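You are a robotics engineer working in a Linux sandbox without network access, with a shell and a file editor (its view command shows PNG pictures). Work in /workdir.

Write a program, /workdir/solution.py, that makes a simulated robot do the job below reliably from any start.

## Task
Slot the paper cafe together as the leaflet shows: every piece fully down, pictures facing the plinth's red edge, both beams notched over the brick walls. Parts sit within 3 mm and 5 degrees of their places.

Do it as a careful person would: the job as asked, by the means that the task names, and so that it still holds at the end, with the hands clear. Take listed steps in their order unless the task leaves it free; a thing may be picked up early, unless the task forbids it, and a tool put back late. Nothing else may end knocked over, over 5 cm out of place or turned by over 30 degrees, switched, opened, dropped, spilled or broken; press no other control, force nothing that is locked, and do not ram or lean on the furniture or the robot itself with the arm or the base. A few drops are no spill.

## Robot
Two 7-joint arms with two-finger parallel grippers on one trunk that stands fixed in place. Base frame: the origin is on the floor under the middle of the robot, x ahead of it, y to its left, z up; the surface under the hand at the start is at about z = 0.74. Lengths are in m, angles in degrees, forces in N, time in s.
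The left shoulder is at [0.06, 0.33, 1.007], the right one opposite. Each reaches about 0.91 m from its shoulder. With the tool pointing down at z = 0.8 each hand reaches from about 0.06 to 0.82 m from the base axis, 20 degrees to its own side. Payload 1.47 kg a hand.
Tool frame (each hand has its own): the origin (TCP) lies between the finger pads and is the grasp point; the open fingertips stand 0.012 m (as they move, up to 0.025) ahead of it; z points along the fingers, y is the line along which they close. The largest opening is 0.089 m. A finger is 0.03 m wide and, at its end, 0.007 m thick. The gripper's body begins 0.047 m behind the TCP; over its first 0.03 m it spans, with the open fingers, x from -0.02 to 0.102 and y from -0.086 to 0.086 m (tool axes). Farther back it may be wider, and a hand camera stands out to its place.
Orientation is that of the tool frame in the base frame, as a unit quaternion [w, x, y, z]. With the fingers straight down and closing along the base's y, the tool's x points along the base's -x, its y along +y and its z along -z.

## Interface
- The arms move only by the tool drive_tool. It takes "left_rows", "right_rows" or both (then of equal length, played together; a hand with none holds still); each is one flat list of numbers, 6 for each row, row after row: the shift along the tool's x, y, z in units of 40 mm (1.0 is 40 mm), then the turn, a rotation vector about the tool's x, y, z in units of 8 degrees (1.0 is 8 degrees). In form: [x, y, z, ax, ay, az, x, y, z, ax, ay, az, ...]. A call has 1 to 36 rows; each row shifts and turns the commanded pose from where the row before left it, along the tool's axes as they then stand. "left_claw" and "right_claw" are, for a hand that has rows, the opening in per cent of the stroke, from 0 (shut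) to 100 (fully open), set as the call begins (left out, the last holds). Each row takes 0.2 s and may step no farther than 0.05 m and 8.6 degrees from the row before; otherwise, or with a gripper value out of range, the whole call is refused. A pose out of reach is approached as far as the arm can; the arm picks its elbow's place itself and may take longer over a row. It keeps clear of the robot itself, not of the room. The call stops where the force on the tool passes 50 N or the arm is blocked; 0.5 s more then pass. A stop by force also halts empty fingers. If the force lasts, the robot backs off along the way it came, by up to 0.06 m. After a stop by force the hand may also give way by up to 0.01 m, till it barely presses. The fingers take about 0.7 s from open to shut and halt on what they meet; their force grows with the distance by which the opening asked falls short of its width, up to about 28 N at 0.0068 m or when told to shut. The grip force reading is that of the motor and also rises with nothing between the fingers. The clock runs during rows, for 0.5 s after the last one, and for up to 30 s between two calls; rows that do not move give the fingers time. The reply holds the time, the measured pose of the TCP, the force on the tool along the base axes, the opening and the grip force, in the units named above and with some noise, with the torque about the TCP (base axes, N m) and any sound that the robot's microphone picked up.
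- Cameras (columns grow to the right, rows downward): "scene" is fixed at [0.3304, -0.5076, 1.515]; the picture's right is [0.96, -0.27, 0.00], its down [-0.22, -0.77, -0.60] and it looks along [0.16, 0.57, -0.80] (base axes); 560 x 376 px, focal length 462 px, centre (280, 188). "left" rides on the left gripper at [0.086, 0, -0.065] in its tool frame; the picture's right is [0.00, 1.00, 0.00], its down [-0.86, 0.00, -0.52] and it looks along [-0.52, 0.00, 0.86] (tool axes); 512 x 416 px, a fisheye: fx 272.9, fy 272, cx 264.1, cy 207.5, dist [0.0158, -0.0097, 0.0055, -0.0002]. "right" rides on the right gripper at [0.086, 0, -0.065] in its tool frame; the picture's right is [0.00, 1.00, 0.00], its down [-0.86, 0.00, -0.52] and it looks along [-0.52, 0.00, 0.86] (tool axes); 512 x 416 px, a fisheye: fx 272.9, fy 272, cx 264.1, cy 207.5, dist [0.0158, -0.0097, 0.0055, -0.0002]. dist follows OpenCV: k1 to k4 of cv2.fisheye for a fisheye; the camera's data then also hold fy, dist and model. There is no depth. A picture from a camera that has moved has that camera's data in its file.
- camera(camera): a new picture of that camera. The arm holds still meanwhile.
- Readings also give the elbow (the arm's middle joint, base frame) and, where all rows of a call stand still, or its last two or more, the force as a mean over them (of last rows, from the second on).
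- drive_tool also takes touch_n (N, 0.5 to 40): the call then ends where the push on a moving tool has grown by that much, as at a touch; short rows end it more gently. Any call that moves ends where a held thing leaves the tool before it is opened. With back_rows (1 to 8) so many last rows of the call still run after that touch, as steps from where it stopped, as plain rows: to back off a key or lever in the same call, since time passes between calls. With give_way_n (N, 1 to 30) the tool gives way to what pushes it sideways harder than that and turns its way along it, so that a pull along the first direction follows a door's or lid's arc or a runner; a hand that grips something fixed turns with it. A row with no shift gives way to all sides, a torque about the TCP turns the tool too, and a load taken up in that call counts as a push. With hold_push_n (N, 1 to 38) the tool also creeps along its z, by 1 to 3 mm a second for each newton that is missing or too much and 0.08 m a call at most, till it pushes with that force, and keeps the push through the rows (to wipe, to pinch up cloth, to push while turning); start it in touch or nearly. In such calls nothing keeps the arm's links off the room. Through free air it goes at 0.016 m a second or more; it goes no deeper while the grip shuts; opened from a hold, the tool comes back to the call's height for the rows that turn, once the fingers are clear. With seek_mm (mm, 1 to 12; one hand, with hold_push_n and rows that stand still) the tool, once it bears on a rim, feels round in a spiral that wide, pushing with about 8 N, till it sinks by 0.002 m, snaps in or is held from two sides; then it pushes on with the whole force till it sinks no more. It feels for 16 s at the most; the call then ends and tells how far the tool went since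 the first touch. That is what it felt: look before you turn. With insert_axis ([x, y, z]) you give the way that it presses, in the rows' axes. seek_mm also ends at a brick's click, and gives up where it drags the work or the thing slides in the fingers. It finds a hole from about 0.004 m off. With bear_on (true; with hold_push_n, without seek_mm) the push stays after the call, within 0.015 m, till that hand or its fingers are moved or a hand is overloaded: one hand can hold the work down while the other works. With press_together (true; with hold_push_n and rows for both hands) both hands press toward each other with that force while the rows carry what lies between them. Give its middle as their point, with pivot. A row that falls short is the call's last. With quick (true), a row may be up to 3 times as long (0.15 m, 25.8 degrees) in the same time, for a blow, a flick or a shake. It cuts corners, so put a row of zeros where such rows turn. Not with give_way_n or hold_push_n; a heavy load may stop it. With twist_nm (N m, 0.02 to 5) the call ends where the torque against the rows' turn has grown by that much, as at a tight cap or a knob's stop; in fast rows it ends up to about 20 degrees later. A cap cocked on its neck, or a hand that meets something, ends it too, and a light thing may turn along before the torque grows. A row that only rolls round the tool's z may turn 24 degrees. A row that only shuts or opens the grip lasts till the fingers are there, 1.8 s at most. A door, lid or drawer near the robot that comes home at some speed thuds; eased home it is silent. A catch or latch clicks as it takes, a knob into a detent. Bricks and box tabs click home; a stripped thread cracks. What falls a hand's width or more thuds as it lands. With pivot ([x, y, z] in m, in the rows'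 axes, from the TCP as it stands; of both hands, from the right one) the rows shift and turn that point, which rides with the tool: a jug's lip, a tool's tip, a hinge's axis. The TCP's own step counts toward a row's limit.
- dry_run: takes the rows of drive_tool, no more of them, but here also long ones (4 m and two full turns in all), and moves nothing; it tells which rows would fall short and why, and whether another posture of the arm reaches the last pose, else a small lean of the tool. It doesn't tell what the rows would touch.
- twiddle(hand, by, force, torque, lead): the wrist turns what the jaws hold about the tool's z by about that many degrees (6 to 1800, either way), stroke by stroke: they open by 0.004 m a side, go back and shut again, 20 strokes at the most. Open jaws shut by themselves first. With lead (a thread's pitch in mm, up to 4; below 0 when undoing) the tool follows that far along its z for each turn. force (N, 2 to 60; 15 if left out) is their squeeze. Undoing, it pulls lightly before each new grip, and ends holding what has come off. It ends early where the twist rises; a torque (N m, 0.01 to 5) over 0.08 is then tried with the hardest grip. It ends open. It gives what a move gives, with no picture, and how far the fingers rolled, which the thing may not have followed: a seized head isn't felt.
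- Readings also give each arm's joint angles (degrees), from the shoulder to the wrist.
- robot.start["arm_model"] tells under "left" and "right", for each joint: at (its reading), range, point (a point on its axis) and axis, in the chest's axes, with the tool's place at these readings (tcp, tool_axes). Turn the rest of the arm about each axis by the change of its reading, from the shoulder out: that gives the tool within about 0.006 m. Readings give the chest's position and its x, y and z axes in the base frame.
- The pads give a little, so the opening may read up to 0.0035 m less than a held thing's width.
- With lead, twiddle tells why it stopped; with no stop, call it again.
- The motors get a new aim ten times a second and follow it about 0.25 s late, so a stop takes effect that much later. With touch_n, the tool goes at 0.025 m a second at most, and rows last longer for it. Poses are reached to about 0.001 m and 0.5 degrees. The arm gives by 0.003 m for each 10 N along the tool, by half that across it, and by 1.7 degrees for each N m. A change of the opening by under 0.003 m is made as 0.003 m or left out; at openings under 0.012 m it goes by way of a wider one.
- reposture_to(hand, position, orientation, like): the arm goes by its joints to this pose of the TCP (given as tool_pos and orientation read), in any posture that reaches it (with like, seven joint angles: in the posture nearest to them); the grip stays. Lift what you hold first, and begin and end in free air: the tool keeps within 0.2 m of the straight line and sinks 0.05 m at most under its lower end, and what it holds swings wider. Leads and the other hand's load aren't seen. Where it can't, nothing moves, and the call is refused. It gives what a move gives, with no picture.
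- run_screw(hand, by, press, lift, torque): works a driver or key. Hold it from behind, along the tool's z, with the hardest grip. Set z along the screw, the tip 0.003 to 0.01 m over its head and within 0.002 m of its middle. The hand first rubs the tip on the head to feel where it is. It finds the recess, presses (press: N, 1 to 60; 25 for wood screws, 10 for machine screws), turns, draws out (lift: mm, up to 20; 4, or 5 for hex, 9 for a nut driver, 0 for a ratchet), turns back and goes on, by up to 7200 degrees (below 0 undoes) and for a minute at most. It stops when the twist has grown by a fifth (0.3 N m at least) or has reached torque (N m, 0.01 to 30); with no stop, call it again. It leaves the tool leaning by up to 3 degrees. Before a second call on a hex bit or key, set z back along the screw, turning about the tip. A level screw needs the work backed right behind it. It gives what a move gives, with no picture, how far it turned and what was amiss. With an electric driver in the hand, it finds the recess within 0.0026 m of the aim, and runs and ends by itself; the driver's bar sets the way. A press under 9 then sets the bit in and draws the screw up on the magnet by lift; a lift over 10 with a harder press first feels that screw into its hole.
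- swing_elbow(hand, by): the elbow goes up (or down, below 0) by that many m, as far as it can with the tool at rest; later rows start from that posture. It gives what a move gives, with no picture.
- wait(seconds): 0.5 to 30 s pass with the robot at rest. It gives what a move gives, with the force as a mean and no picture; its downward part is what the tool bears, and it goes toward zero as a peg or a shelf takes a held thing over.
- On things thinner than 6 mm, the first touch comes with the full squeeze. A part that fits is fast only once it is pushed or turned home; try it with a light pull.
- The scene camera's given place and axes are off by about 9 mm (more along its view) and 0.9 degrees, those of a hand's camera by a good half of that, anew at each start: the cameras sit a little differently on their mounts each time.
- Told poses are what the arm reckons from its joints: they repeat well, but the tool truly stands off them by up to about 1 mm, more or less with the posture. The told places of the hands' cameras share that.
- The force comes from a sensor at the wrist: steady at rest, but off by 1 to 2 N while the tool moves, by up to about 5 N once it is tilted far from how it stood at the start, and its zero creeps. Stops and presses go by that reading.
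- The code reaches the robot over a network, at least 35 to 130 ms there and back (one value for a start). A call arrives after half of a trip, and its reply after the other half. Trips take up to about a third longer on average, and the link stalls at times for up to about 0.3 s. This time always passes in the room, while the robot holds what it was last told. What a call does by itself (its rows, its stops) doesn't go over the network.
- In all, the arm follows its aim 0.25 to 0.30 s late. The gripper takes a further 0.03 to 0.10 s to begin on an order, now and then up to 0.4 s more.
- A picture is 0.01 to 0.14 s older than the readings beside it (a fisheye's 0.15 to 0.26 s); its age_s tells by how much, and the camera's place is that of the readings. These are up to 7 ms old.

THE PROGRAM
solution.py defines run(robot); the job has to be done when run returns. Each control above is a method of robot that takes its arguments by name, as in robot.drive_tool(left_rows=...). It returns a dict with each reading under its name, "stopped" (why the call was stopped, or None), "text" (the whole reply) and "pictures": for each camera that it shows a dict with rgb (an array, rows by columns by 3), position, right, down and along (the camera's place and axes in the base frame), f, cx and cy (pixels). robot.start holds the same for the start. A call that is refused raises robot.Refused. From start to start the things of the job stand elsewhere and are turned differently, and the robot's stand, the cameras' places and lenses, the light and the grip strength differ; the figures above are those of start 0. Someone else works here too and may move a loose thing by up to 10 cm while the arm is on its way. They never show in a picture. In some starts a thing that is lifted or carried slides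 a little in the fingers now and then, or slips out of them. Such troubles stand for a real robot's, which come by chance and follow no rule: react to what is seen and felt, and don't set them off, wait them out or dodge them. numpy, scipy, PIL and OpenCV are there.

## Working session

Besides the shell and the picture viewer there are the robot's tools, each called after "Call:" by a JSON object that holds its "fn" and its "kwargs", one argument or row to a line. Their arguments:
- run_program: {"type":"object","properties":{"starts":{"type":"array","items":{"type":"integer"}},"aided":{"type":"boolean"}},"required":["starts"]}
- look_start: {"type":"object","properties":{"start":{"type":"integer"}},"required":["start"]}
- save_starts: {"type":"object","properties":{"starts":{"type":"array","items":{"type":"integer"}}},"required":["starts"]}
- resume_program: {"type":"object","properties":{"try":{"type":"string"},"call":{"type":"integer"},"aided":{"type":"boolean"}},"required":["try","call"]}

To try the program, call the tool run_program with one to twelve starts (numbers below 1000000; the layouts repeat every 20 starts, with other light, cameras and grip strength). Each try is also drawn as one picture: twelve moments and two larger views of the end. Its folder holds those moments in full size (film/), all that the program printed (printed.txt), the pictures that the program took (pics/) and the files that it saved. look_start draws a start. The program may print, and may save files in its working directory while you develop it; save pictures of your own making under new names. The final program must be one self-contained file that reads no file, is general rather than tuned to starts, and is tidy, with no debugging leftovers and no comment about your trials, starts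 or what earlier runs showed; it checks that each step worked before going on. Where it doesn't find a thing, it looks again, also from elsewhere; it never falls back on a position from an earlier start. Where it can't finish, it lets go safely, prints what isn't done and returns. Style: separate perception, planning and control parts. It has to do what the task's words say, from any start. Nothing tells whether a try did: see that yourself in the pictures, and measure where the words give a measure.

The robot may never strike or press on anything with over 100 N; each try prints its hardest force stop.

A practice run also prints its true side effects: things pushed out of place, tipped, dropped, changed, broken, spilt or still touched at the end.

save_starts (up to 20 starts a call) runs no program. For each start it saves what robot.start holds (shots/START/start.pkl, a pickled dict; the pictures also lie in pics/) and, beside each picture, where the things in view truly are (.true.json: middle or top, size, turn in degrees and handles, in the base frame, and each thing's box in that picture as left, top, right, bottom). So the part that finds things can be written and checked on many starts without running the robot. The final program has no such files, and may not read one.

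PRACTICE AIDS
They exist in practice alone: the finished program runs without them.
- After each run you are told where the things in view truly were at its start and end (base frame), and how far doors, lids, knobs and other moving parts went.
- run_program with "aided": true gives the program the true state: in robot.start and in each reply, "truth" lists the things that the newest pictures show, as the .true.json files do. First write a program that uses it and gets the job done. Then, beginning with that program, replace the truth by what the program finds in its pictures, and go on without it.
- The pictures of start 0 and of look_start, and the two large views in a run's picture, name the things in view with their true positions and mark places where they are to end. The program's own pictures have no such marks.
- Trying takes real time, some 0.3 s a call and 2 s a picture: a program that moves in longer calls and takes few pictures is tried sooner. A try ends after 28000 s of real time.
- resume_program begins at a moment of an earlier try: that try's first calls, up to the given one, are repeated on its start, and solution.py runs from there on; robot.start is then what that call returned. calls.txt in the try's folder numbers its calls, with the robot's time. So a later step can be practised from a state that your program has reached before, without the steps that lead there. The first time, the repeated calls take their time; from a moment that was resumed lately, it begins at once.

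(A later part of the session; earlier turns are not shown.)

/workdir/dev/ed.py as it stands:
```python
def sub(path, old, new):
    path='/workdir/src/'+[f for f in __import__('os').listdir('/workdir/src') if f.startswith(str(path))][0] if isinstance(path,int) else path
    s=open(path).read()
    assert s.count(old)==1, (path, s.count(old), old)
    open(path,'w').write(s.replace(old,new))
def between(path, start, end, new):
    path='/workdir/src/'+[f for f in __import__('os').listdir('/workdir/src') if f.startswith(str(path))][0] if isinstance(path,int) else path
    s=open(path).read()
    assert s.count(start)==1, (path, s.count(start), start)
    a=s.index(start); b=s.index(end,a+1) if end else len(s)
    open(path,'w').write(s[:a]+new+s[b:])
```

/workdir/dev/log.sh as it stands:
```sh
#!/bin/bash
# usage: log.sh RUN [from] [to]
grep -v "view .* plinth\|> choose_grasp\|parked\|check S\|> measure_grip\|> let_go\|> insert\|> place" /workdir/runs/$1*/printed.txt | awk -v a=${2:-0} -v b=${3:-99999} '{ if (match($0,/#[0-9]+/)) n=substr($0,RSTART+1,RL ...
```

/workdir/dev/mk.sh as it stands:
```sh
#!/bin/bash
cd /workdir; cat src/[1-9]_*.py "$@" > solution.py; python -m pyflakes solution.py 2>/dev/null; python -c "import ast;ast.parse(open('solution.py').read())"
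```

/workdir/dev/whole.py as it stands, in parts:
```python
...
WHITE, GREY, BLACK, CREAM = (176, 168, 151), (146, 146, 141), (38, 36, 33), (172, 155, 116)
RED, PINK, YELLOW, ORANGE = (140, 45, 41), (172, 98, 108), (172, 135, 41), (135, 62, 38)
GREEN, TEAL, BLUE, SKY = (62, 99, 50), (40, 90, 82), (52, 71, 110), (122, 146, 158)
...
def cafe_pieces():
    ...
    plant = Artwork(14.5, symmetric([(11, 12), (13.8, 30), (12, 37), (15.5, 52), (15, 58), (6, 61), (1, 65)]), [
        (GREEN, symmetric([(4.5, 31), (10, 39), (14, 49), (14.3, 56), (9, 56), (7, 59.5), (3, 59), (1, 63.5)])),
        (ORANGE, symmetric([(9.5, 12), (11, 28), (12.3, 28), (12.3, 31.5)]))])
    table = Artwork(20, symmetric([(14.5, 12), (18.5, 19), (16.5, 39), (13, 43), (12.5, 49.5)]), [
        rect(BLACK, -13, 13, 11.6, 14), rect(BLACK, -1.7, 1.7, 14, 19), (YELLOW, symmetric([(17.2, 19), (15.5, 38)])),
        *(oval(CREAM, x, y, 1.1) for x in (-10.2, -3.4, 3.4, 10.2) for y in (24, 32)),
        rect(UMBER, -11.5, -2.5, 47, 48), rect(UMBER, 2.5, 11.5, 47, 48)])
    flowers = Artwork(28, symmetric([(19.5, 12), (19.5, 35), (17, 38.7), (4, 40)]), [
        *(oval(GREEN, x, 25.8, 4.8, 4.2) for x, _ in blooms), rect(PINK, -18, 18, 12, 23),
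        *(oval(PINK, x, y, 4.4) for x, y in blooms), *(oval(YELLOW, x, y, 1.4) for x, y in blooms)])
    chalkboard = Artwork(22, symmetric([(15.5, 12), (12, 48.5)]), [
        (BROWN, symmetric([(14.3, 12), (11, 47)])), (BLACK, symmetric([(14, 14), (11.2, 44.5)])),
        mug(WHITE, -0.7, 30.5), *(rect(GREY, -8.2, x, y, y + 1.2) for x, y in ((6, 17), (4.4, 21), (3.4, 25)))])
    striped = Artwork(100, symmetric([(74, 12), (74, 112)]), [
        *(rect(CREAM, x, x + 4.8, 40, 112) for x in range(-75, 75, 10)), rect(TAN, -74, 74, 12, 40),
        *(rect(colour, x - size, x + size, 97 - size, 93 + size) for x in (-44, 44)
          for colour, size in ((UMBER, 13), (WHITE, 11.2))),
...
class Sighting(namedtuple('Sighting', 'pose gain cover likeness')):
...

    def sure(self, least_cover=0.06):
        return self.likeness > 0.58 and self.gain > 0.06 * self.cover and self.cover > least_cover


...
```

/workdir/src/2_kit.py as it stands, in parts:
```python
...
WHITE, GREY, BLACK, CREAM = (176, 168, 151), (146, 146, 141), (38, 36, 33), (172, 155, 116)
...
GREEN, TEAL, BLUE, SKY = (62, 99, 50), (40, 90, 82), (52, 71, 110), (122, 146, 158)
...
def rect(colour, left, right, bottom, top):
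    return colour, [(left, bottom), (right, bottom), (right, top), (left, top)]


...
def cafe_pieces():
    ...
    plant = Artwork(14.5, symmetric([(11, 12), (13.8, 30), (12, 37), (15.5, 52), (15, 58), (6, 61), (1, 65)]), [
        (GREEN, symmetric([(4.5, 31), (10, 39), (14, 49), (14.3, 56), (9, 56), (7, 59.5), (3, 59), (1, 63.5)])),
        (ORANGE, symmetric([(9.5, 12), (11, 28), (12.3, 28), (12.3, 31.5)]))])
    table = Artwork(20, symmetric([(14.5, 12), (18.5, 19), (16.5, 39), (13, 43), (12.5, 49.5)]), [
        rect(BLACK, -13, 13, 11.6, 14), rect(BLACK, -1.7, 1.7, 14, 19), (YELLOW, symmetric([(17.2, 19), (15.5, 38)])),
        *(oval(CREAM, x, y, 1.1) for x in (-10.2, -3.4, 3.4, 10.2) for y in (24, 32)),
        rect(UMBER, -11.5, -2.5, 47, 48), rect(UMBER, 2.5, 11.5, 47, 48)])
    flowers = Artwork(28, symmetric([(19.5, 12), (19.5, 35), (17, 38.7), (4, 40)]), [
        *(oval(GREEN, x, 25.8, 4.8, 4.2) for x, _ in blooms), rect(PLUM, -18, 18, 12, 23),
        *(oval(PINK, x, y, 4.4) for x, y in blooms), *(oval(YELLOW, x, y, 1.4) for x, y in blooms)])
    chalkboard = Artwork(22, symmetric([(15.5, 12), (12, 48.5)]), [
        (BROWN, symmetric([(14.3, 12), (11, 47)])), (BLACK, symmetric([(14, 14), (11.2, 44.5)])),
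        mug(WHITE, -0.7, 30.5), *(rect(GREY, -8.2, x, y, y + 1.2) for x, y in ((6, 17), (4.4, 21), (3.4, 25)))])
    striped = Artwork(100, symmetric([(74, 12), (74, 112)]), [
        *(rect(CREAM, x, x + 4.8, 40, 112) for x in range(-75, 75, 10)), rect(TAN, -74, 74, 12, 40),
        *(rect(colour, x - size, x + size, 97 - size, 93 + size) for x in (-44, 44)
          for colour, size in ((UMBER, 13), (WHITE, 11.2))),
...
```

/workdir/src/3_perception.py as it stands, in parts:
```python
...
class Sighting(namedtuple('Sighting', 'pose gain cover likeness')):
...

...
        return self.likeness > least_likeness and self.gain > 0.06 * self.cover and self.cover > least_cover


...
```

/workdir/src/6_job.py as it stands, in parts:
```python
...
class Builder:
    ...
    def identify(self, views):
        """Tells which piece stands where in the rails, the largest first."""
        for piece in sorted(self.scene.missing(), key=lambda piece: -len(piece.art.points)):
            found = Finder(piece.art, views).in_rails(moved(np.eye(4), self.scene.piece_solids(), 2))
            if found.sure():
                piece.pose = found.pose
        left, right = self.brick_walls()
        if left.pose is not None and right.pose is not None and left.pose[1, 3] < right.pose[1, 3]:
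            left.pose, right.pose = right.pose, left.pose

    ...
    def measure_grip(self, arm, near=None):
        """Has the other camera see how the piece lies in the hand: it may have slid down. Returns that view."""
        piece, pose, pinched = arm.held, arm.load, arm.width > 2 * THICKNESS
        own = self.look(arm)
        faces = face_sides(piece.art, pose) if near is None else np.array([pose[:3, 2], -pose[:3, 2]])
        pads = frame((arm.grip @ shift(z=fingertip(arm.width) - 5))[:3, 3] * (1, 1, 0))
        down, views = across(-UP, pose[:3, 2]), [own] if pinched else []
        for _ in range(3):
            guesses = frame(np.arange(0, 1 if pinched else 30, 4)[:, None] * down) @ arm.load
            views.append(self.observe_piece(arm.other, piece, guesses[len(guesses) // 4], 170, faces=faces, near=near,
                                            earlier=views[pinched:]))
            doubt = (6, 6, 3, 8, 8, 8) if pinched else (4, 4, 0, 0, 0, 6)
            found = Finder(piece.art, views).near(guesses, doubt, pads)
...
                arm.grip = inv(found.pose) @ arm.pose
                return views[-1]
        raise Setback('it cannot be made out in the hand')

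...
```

View /workdir/view/a.png

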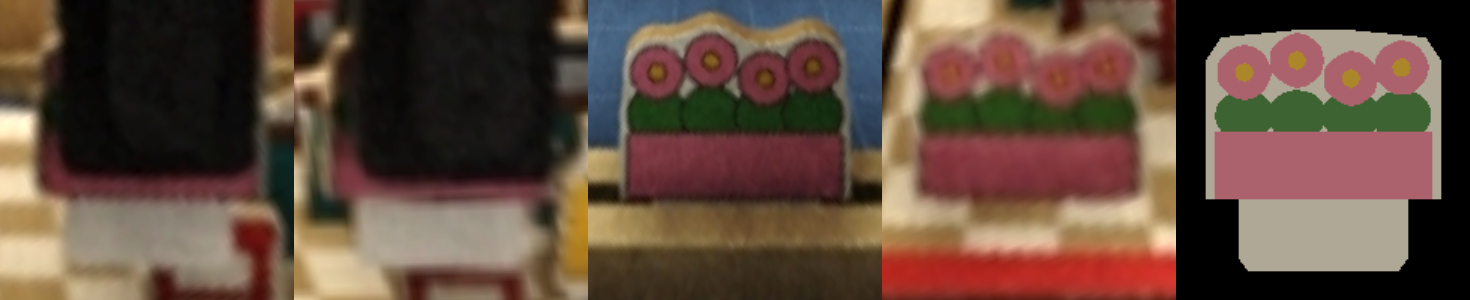

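```bash
cd /workdir/dev; python - <<'E'
from ed import *
sub(2,"rect(PINK, -18, 18, 12, 23),","rect(PLUM, -18, 18, 12, 23),")
sub(2,"RED, PINK, YELLOW, ORANGE = (140, 45, 41), (172, 98, 108), (172, 135, 41), (135, 62, 38)","RED, PINK, PLUM, YELLOW, ORANGE = (140, 45, 41), (172, 98, 108), (140, 66, 82), (172, 135, 41), (135, 62, 38)")
sub(3,'''    def sure(self, least_cover=0.06):
        return self.likeness > 0.58 and''','''    def sure(self, least_cover=0.06, least_likeness=0.58):
        return self.likeness > least_likeness and''')
sub(6,'''            if found.sure():
                arm.grip =''','''            if found.sure(0.05, 0.6 - 0.07 * len(views)):
                arm.grip =''')
E
cd ..; dev/mk.sh dev/tail.py
```

```text
(no output)
```

Call:
{"fn": "run_program", "kwargs": {
  "starts": [2],
  "aided": true
}}

```text
start 2: the program ran to its end; ended at 2396 s after 1100 calls; force stops 3, the hardest at 54 N; side effects: cs bunting on the floor; cs side0 is still touched; cs awning is still touched; picture: runs/018_start2/film.png
truly, at the start (base frame, m): espresso machine cutout middle [0.45, -0.165, 0.787], turned -90.0 degrees; dresser cutout middle [0.45, -0.255, 0.79], turned -90.0 degrees; counter cutout middle [0.45, 0.265, 0.781], turned -90.0 degrees; pot plant cutout middle [0.45, 0.17, 0.783], turned -90.0 degrees; red chair cutout middle [0.375, -0.155, 0.778], turned -90.0 degrees; round table cutout middle [0.375, 0.3, 0.776], turned -90.0 degrees; blue chair cutout middle [0.375, 0.17, 0.778], turned -90.0 degrees; flower box cutout middle [0.375, -0.26, 0.771], turned -90.0 degrees; chalkboard cutout middle [0.375, 0.232, 0.775], turned -90.0 degrees; striped wall cutout middle [0.547, 0.01, 0.807], turned -90.0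 degrees; brick wall cutout middle [0.54, 0.232, 0.807], turned -90.0 degrees; brick wall cutout middle [0.54, -0.212, 0.807], turned -90.0 degrees; bunting beam cutout middle [0.31, 0.232, 0.764], turned -90.0 degrees; awning beam cutout middle [0.31, -0.212, 0.77], turned -90.0 degrees; chequered plinth middle [0.42, 0.01, 0.759], turned -90.0 degrees; blue project board middle [0.425, 0.01, 0.751], turned -90.0 degrees
truly, at the end (base frame, m): espresso machine cutout middle [0.454, 0.071, 0.792], turned -90.0 degrees; dresser cutout middle [0.453, 0.001, 0.795], turned -90.0 degrees; counter cutout middle [0.426, 0.055, 0.785], turned -90.0 degrees; pot plant cutout middle [0.426, -0.016, 0.788], turned -90.0 degrees; red chair cutout middle [0.398, 0.068, 0.783], turned -90.0 degrees; round table cutout middle [0.398, 0.033, 0.78], turned -90.0 degrees; blue chair cutout middle [0.398, -0.001, 0.783], turned -90.0 degrees; flower box cutout middle [0.365, 0.085, 0.776], turned -90.0 degrees; chalkboard cutout middle [0.365, -0.019, 0.78], turned -90.0 degrees; striped wall cutout middle [0.481, 0.035, 0.811], turned -90.0 degrees; brick wall cutout middle [0.2, 0.374, 0.741], turned 27.0 degrees; brick wall cutout middle [0.19, 0.234, 0.744], turned 32.0 degrees; awning beam cutout middle [0.177, 0.218, 0.741], turned -23.0 degrees; chequered plinth middle [0.417, 0.035, 0.759], turned -90.0 degrees; blue project board middle [0.423, 0.035, 0.751], turned -90.0 degrees; paper cafe leaflet middle [0.815, 0.052, 0.873], turned -86.0 degrees
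left plinth [0.08, 0.12, -0.24, 0.07, 0.01, 0.22]
2379.0 #1096   view left plinth [0.03, 0.42, 0.56, -0.01, 0.16, -0.15]
2387.6 #1099   view left plinth [-0.16, -0.17, -0.03, 0.02, -0.05, 0.14]
2387.6 #1099   anywhere S([ 59.9 -43.    4.7 136.4 -38.  -34.9] gain 0.57 like 0.50 cover 1.72)
Traceback (most recent call last):
  File "solution.py", line 1867, in run
    builder.build()
    ~~~~~~~~~~~~~^^
  File "solution.py", line 1737, in build
    self.attempt(self.advance, piece)
    ~~~~~~~~~~~~^^^^^^^^^^^^^^^^^^^^^
  File "solution.py", line 1709, in attempt
    step(piece)
    ~~~~^^^^^^^
  File "solution.py", line 1700, in advance
    self.search(piece)
    ~~~~~~~~~~~^^^^^^^
  File "solution.py", line 1788, in g
    r = f(self, *a, **k)
  File "solution.py", line 1833, in g
    r = f(self, *a, **k); hook(self, r, *a, **k); return r
  File "solution.py", line 1498, in search
    views.append(self.observe_piece(arm, piece, found.pose, faces=faces, earlier=views[4:]))
                 ~~~~~~~~~~~~~~~~~~^^^^^^^^^^^^^^^^^^^^^^^^^^^^^^^^^^^^^^^^^^^^^^^^^^^^^^^^
  File "solution.py", line 1403, in observe_piece
    return self.observe(arm, piece, points, faces, (nearest, nearest + 100), **options)
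           ~~~~~~~~~~~~^^^^^^^^^^^^^^^^^^^^^^^^^^^^^^^^^^^^^^^^^^^^^^^^^^^^^^^^^^^^^^^^
  File "solution.py", line 1394, in observe
    if sum(apart(goal, arm.pose)) < 0.1 and arm.gap > (gap or 0) - 3 or self.travel(arm, goal, gap):
                                                                        ~~~~~~~~~~~^^^^^^^^^^^^^^^^
  File "solution.py", line 1342, in travel
    arm.drive(way, 30 if arm.held else 45, gap if on_the_way == gap else None)
    ~~~~~~~~~^^^^^^^^^^^^^^^^^^^^^^^^^^^^^^^^^^^^^^^^^^^^^^^^^^^^^^^^^^^^^^^^^
  File "solution.py", line 1856, in _d
    try: return _drive(self, waypoints, *a, **k)
                ~~~~~~^^^^^^^^^^^^^^^^^^^^^^^^^^
  File "solution.py", line 1221, in drive
    if self.play(self.rows(waypoints, step, pause=0 if touch else 1), gap, touch):
       ~~~~~~~~~^^^^^^^^^^^^^^^^^^^^^^^^^^^^^^^^^^^^^^^^^^^^^^^^^^^^^^^^^^^^^^^^^
  File "solution.py", line 1203, in play
    reply = self.robot.drive_tool(**options)
  File "solution.py", line 1801, in call
    if DEV['calls'] > DEV.get('limit', 1100): raise RuntimeError('too many calls')
                                              ^^^^^^^^^^^^^^^^^^^^^^^^^^^^^^^^^^^^
RuntimeError: too many calls

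cpu 615.398213311 calls 1101 attempts [12, 3, 3, 3, 3, 4, 3, 3, 2, 3, 16, 16, 2, 2]
```

```bash
cd /workdir; dev/log.sh 018 72 1100 | grep -v "grip \[\|choose_grasp\|insert True\|near S\|unfold\|stop: - F\|= .* centre\|touch@\|in_rails" | cut -c1-260 | head -60
```

```text
 123.5 #92 > fetch dresser
 171.2 #117 > fetch pot plant
 221.3 #140 > fetch counter
 263.4 #162 > fetch blue chair
 307.7 #183 > fetch round table
round table: it cannot be made out in the hand
 363.2 #216 > fetch red chair
 407.4 #238 > fetch flower box
 447.0 #259 > fetch chalkboard
 508.4 #294 > fetch striped wall
 540.1 #314 > fetch left brick wall
 584.1 #336 > fetch right brick wall
 641.0 #363 > fetch bunting beam
 665.8 #375 > wall_tops right
 674.6 #382 tops [ 0. -0.8]
 687.3 #390 > straddle left
 694.4 #391 < straddle True cpu 0.0
 697.6 #394 > fetch awning beam
 730.0 #407 > wall_tops left
 760.5 #421 tops [-10.7 -10.1]
 772.6 #429 > straddle right
 783.0 #431 < straddle True cpu 0.0
awning beam: it is not in its seat
 798.2 #442 > reseat left brick wall
left brick wall: the fingers missed it
 810.9 #449 > search left brick wall
 834.7 #462 anywhere S([ 5.5 103.2 -12.8 88.4 -0.2 -3.1] gain 0.34 like 0.64 cover 1.53)
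 851.9 #468 anywhere S([ 6.7 103.4 -13.2 88.9 -0.9 -2.4] gain 0.71 like 0.70 cover 3.29)
 851.9 #468 > fetch left brick wall
 888.4 #483 SHORT left [ 2.8 -0.4 -14.9 0.6 0.8 -0.9] goal [-11.6 80.2 104.2 180. 0. -1.3] [ 56. -2. -22. 133. -2. 49. 36.] t: 888.4 left_tool_pos: [0.4126, 0.0913, 0.887
left brick wall: the left arm fell short of its goal
 889.6 #485 SHORT left [-2.6 -2.3 14.4 -0.5 -1.1 0.7] goal [-11.3 80. 132.2 180. 0. -1.3] [ 56. -2. -22. 133. 1. 50. 32.] t: 889.6 left_tool_pos: [0.4071, 0.0931, 0.886] 
 906.8 #494 SHORT left [ 0.8 -0.3 -14.3 1.1 0.4 -0.5] goal [ -8.5 80. 98.5 179.8 0. -8.8] [ -6. 3. 39. 128. 0. 54. 34.] t: 906.8 left_tool_pos: [0.4149, 0.0911, 0.8808] l
left brick wall: the left arm fell short of its goal
 908.1 #496 SHORT left [-1.1 -2.4 12.2 -0.1 -0.8 0.1] goal [ -8.5 80. 126.5 179.8 0. -8.8] [ -6. 2. 39. 129. 3. 55. 31.] t: 908.1 left_tool_pos: [0.4104, 0.0932, 0.8826] 
 912.9 #498 SHORT left [-1.3 -1.5 5.9 0.5 0.8 0.6] goal [-111.7 359.1 268.8 -46.7 173.8 0. ] [ 8. -46. -12. 143. -8. 83. -150.] t: 912.9 left_tool_pos: [0.3118, 0.3694, 1
 938.9 #510 SHORT left [ 2.7 -1.8 -8.9 0.3 -0.5 -0.5] goal [ -6.1 80.5 92.4 -178.3 -0.3 22.5] [ -9. 12. 41. 121. -1. 63. 33.] t: 938.9 left_tool_pos: [0.42, 0.093, 0.8685
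left brick wall: the left arm fell short of its goal
 940.1 #512 SHORT left [-3.1 1.7 9.2 -0.2 0. 0.5] goal [ -6.1 80.5 120.4 -178.3 -0.3 22.5] [ -9. 9. 42. 122. 2. 63. 31.] t: 940.1 left_tool_pos: [0.4099, 0.0896, 0.8804] 
 955.5 #520 SHORT left [ 1.4 -1.9 -6.7 0.3 -0.7 -0.2] goal [ -5.8 80.5 86.9 -178.1 -0.3 24.4] [ -8. 14. 40. 120. -1. 63. 33.] t: 955.5 left_tool_pos: [0.4185, 0.0931, 0.8
left brick wall: the left arm fell short of its goal
 961.3 #522 SHORT left [1.7 1.9 9. 0.7 0.1 0.6] goal [-111.7 359.1 268.8 -46.7 173.8 0. ] [ -0. -47. -7. 145. -4. 82. -155.] t: 961.3 left_tool_pos: [0.3075, 0.3708, 1.02
 988.5 #535 SHORT left [-11.7 -0.9 -19.9 -0.3 -1.2 -0.2] goal [ 11.9 80. 85. -0.3 170.8 -0.4] [ 13. -1. 21. 137. -9. 36. -138.] t: 988.5 left_tool_pos: [0.4415, 0.0899, 0
left brick wall: the left arm fell short of its goal
 989.8 #537 SHORT left [ 3.7 0.5 6.2 -0. 0.6 0. ] goal [ 11.9 80. 113. -0.3 170.8 -0.4] [ 13. -2. 21. 138. -6. 37. -141.] t: 989.8 left_tool_pos: [0.4305, 0.0912, 0.8745]
 993.2 #539 SHORT left [ 0. 2. 13.3 -0.4 1.3 0.1] goal [-111.7 359.1 268.8 -46.7 173.8 0. ] [ -3. -45. -4. 144. -3. 82. -156.] t: 993.2 left_tool_pos: [0.3089, 0.3717, 1.
1020.1 #552 SHORT left [-10.8 -0.2 -18. -0.4 -1.4 -0.2] goal [ 10.7 80.3 81. -0.5 169. -0.4] [ 13. -2. 21. 140. -12. 32. -136.] t: 1020.1 left_tool_pos: [0.4391, 0.091, 0
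left brick wall: the left arm fell short of its goal
1021.4 #554 SHORT left [ 3.4 1.4 7.5 -0. 0.4 0. ] goal [ 10.4 80. 109. -0.5 169. -0.4] [ 13. -3. 22. 140. -9. 34. -138.] t: 1021.4 left_tool_pos: [0.4297, 0.0921, 0.8692]
1024.8 #556 SHORT left [ 1.3 1.2 11.5 -0.1 1.4 0.2] goal [-111.7 359.1 268.8 -46.7 173.8 0. ] [ -2. -45. -6. 144. -4. 82. -155.] t: 1024.8 left_tool_pos: [0.3082, 0.3704,
1052.0 #569 SHORT left [ -8. -1.8 -23.2 -1.1 -0.9 -0.2] goal [ 11.2 80.3 76.3 -0.5 166.2 -0.4] [ 13. -3. 22. 141. -16. 31. -131.] t: 1052.0 left_tool_pos: [0.4346, 0.0894
left brick wall: the left arm fell short of its goal
1053.2 #571 SHORT left [-1.5 0.7 4.4 0.4 -0.5 -0. ] goal [ 11.2 80.3 104.3 -0.5 166.2 -0.4] [ 13. -3. 22. 142. -13. 29. -134.] t: 1053.2 left_tool_pos: [0.4349, 0.0917, 0
1056.7 #573 SHORT left [-0.9 2.9 20.2 -0.5 1.3 0.3] goal [-111.7 359.1 268.8 -46.7 173.8 0. ] [ -1. -45. -6. 145. -4. 81. -155.] t: 1056.7 left_tool_pos: [0.3092, 0.373, 
1084.0 #586 SHORT left [-12.7 -2.3 -23.8 -0.4 -1.8 -0. ] goal [ 10.4 80.8 74.9 -0.6 166.6 -0.4] [ 12. -2. 23. 141. -16. 30. -132.] t: 1084.0 left_tool_pos: [0.4385, 0.089
left brick wall: the left arm fell short of its goal
1085.2 #588 SHORT left [-2.3 -0.5 2.8 0.1 0.2 0.1] goal [ 10.4 80.8 102.9 -0.6 166.6 -0.4] [ 12. -3. 23. 141. -12. 31. -135.] t: 1085.2 left_tool_pos: [0.4345, 0.091, 0.8
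1088.7 #590 SHORT left [ 2.1 4.1 19.6 -0.9 1.5 0.2] goal [-111.7 359.1 268.8 -46.7 173.8 0. ] [ -2. -45. -5. 145. -4. 82. -155.] t: 1088.7 left_tool_pos: [0.306, 0.3725, 
1114.4 #603 . left stop: stopped in row 4 (left hand): the force on the tool passed its limit a F [-3.6 1.1 4.2] gap 3.1 [ 2.4 42.7 0.3 0.3 179.9 1.1] 
left brick wall: the left arm was stopped: stopped in row 4 (left hand): the force on the tool passed its limit at 53 N (the readings are from after the stop); the comman
```

View /workdir/runs/018_start2/film.png

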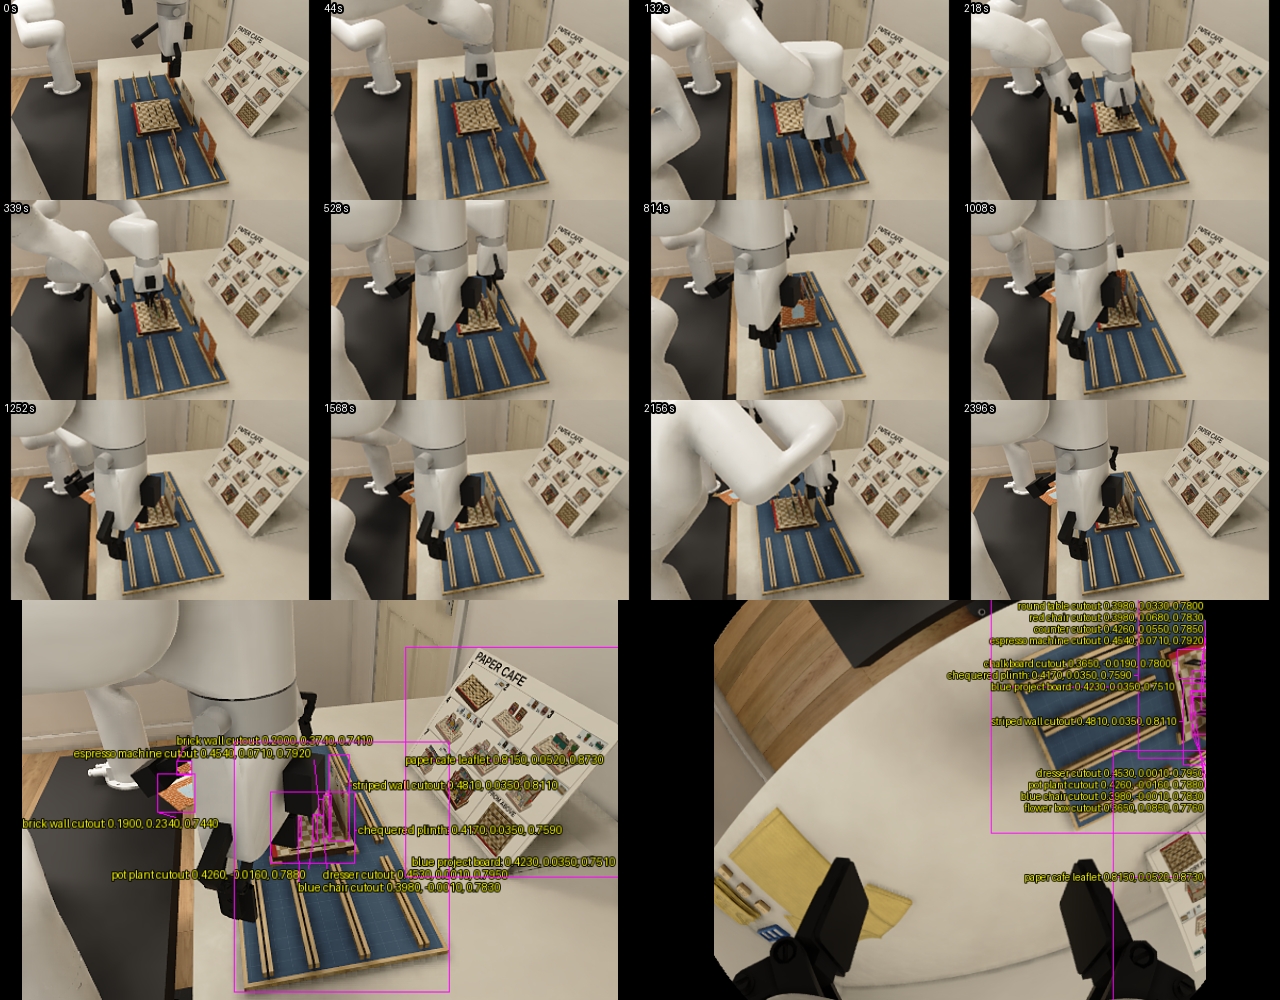

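```bash
cd /workdir; wc -l src/*; cat dev/log.sh; dev/log.sh 018 355 445 | cut -c1-220 | head -200
```

```text
  118 src/1_geometry.py
  238 src/2_kit.py
  354 src/3_perception.py
  406 src/4_planning.py
  190 src/5_control.py
  457 src/6_job.py
 1763 total
#!/bin/bash
# usage: log.sh RUN [from] [to]
grep -v "view .* plinth\|> choose_grasp\|parked\|check S\|> measure_grip\|> let_go\|> insert\|> place" /workdir/runs/$1*/printed.txt | awk -v a=${2:-0} -v b=${3:-99999} '{ if (match($0,/#[0-9]+/)) n=substr($0,RSTART+1,RLENGTH-1)+0; if (n>=a && n<=b) print}' | sed 's/  */ /g; s/stopped in row \([0-9]*\) ([a-z]* hand): the force on the tool changed by as[a-z ]*/touch@\1 /' | cut -c1-170
 629.8 #357 near S([ -0.8 -80. 32.1 -0.4 127.3 127. ] gain 0.31 like 0.79 cover 0.60)
 629.8 #357 = right brick wall centre [ -1.1 -79.9 88.1] yaw -179.9 tilt 0.3 TRUE [ 0. 80. 44.] yaw 180.0 tilt 0 | [ -1. -80. 88.] yaw 180.0 tilt 0
 629.8 #357 grip [ -0.8 97.9 -0.3 -0.1 -127.3 127.3]
 635.1 #358 . right stop: touch@20 F [0.3 0.1 0.7] gap 2.8 [-0.4 0.6 -0.3 0.1 0.2 -0.1] 
 635.1 #358 < insert True cpu 0.0
 641.0 #363 near S([ -0.1 -80. -12. 0. -127.2 -127.4] gain 0.19 like 0.77 cover 0.48)
 641.0 #363 near S([ 0.2 -80. -13.2 -0. -126.4 -128.2] gain 0.19 like 0.78 cover 0.48)
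 641.0 #363 = right brick wall centre [ -0.1 -80.1 44. ] yaw -180.0 tilt 0.1 TRUE [ 0. 80. 44.] yaw 180.0 tilt 0 | [ 0. -80. 44.] yaw 180.0 tilt 0
 641.0 #363 > fetch bunting beam
 641.0 #363 < choose_grasp (left, G([ 4.6 40. -0. 89.8 -7.9 -7.9] gap 18 w 3 bite 13 pitch 0)) cpu 1.1
 647.7 #365 > unfold right
 656.1 #369 near S([-114.1 220.8 -16. 64. -64. -72.5] gain 0.00 like 0.60 cover 0.06)
 656.1 #369 = bunting beam centre [-112.4 220.8 -2.6] yaw -90.0 tilt 7.2 TRUE [-111. 221. -3.] yaw -90.0 tilt 0
 656.1 #369 < choose_grasp (left, G([ 0. 37.6 -0. 90. 0. -0. ] gap 18 w 3 bite 13 pitch 0)) cpu 0.2
 660.9 #372 . left stop: - F [-1. -0.2 0.5] gap 18.3 
 663.9 #374 . left stop: - F [ 2.1 -0.7 0.6] gap 3.1 
 665.8 #375 > wall_tops right
 671.1 #379 near S([ 0.1 -80. -12. 0. -127.3 -127.3] gain 0.23 like 0.74 cover 0.60)
 671.1 #379 near S([ 0.4 -80. -12.1 -0.2 127.1 127.3] gain 0.23 like 0.75 cover 0.60)
 671.1 #379 = right brick wall centre [ 0.1 -80. 44. ] yaw -180.0 tilt 0.0 TRUE [ 1. 80. 44.] yaw -180.0 tilt 0 | [ 1. -80. 44.] yaw -180.0 tilt 0
 674.6 #382 near S([ -0.3 80. -12. 0. 127.8 126.8] gain 0.17 like 0.68 cover 0.52)
 674.6 #382 near S([ 0.8 80. -12.4 -0.6 127.8 126.2] gain 0.18 like 0.68 cover 0.52)
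 674.6 #382 = left brick wall centre [-0.3 80.5 44. ] yaw 180.0 tilt 0.5 TRUE [ 1. 80. 44.] yaw -180.0 tilt 0 | [ 1. -80. 44.] yaw -180.0 tilt 0
 674.6 #382 tops [ 0. -0.8]
 687.3 #390 near S([ 41.3 1.3 131.7 69.4 -69.6 -69.2] gain 0.29 like 0.90 cover 0.51)
 687.3 #390 = bunting beam centre [ 41.3 1.3 145.2] yaw -90.1 tilt 0.3 TRUE [ 42. 1. 145.] yaw -90.0 tilt 0
 687.3 #390 grip [ 0.7 37.5 -0.1 90. -0. -0. ]
 687.3 #390 > straddle left
 694.4 #391 . left stop: touch@28 F [-1.1 0.2 0.6] gap 2.8 [ 0.4 -0.4 0.1 -0.2 0.2 0.1] 
 694.4 #391 < straddle True cpu 0.0
 697.6 #394 near S([ 40. -0.2 80. 71.3 -71.3 -67.9] gain 0.23 like 0.92 cover 0.52)
 697.6 #394 near S([ 40. -0.2 80. 71.3 -71.3 -67.9] gain 0.23 like 0.92 cover 0.52)
 697.6 #394 = bunting beam centre [39.3 -0.2 93.5] yaw -90.0 tilt 2.8 TRUE [41. -1. 93.] yaw -90.0 tilt 0
 697.6 #394 > fetch awning beam
 697.6 #394 < choose_grasp (right, G([ 0. 40.6 -0. 90. 0. -0. ] gap 18 w 3 bite 21 pitch 0)) cpu 0.8
 711.2 #399 near S([-102.2 -221.9 -11.9 91.2 -91.2 -51.9] gain 0.07 like 0.55 cover 0.24)
 719.6 #402 near S([-103.5 -224.2 -15.6 80.4 -80.4 -61.4] gain 0.07 like 0.66 cover 0.20)
 719.6 #402 = awning beam centre [-108.5 -224.2 2.7] yaw -90.0 tilt 15.3 TRUE [-109. -223. 3.] yaw -90.0 tilt 0
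 719.6 #402 < choose_grasp (right, G([ -10.6 44.4 -0. -20.5 116.4 -116.4] gap 18 w 3 bite 17 pitch 0)) cpu 0.1
 726.4 #405 . right stop: - F [-0.3 0.4 -0.2] gap 17.7 
 728.1 #406 . right stop: - F [ 2.7 -0.5 0.9] gap 7.1 
 730.0 #407 > wall_tops left
 735.7 #411 near S([ 1.1 -80. -12. 0. -134. -120.2] gain 0.16 like 0.60 cover 0.66)
 735.7 #411 near S([ -2.1 -80. -12.5 -1.4 -133.5 -119.5] gain 0.17 like 0.59 cover 0.66)
 735.7 #411 = right brick wall centre [ 1.1 -73.9 43.7] yaw -180.0 tilt 6.2 TRUE [ 1. 80. 44.] yaw 179.0 tilt 0 | [ -1. -80. 44.] yaw 179.0 tilt 0
 746.5 #415 near S([ 0.8 -80. -12. 0. -133.8 -120.4] gain 0.30 like 0.61 cover 1.16)
 746.5 #415 near S([ -0.9 -80. -11.8 -1.3 -133.2 -120. ] gain 0.30 like 0.61 cover 1.17)
 746.5 #415 = right brick wall centre [ 0.8 -74.1 43.7] yaw -180.0 tilt 6.0 TRUE [ 1. 80. 44.] yaw 179.0 tilt 0 | [ -1. -80. 44.] yaw 179.0 tilt 0
 751.3 #418 near S([ 4.3 80. -12. 0. 132.9 121.4] gain 0.18 like 0.66 cover 0.66)
 751.3 #418 near S([ 5. 79.8 -13.6 -0.8 131.7 122. ] gain 0.18 like 0.71 cover 0.64)
 751.3 #418 = left brick wall centre [ 4.3 85. 43.8] yaw 180.0 tilt 5.1 TRUE [ 1. 80. 44.] yaw 179.0 tilt 0 | [ -1. -80. 44.] yaw 179.0 tilt 0
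 760.5 #421 near S([ 2.9 80. -12. 0. 133.4 120.8] gain 0.32 like 0.60 cover 1.25)
 760.5 #421 near S([ 2.7 80.1 -11.6 -0.2 -133.4 -120.7] gain 0.33 like 0.60 cover 1.26)
 760.5 #421 = left brick wall centre [ 2.9 85.6 43.7] yaw 180.0 tilt 5.7 TRUE [ 1. 80. 44.] yaw 179.0 tilt 0 | [ -1. -80. 44.] yaw 179.0 tilt 0
 760.5 #421 tops [-10.7 -10.1]
 772.6 #429 near S([-38.7 9.1 121. 93.5 -54.4 -88.6] gain 0.28 like 0.85 cover 0.59)
 772.6 #429 = awning beam centre [-39.6 -0.3 137.4] yaw -88.4 tilt 29.9 TRUE [-43. -24. 138.] yaw -90.0 tilt 29
 772.6 #429 grip [ -27.2 48.2 -2.9 -45.1 94.7 -100.1]
 772.6 #429 > straddle right
 779.7 #430 . right stop: touch@29 F [-0.1 0.5 0.7] gap 2.8 [-5.7 4.2 0.3 -0.2 0. -0.1] 
 783.0 #431 . right stop: - F [-0.4 0.9 3.2] gap 2.8 [-0.4 -4.8 -0.3 -0.1 0.1 0.1] 
 783.0 #431 < straddle True cpu 0.0
 788.5 #436 near S([-40. 8.3 80. 70.7 -70.7 -68.4] gain -0.03 like 0.16 cover 0.41)
 788.5 #436 near S([-40.3 13.1 83.1 74.7 -87.9 -49.7] gain -0.01 like 0.20 cover 0.36)
 788.5 #436 = awning beam centre [-46.7 16.8 100.6] yaw -91.3 tilt 22.8 TRUE [-39. -20. 72.] yaw -89.0 tilt 40
 794.5 #439 near S([-40. 13.7 80. 66.2 -66.2 -71.2] gain -0.04 like 0.11 cover 0.80)
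 794.5 #439 near S([-39.7 12.8 89.3 66.8 -74.2 -62.7] gain -0.00 like 0.25 cover 0.81)
 794.5 #439 = awning beam centre [-38.6 13.7 99. ] yaw -90.0 tilt 4.1 TRUE [-39. -20. 72.] yaw -89.0 tilt 40
 798.2 #442 near S([-40. 8.3 80. 71.7 -71.7 -67.7] gain -0.06 like 0.10 cover 1.09)
 798.2 #442 near S([-40.2 8.9 82.6 64.9 -79.4 -57.3] gain -0.01 like 0.28 cover 1.08)
 798.2 #442 = awning beam centre [-42.4 12.8 101.1] yaw -90.9 tilt 13.6 TRUE [-39. -20. 72.] yaw -89.0 tilt 40
awning beam: it is not in its seat
 798.2 #442 > reseat left brick wall
 798.2 #442 < choose_grasp (left, G([ -0. 98.6 0. -0. -127.3 127.3] gap 18 w 3 bite 37 pitch 0)) cpu 0.3
```

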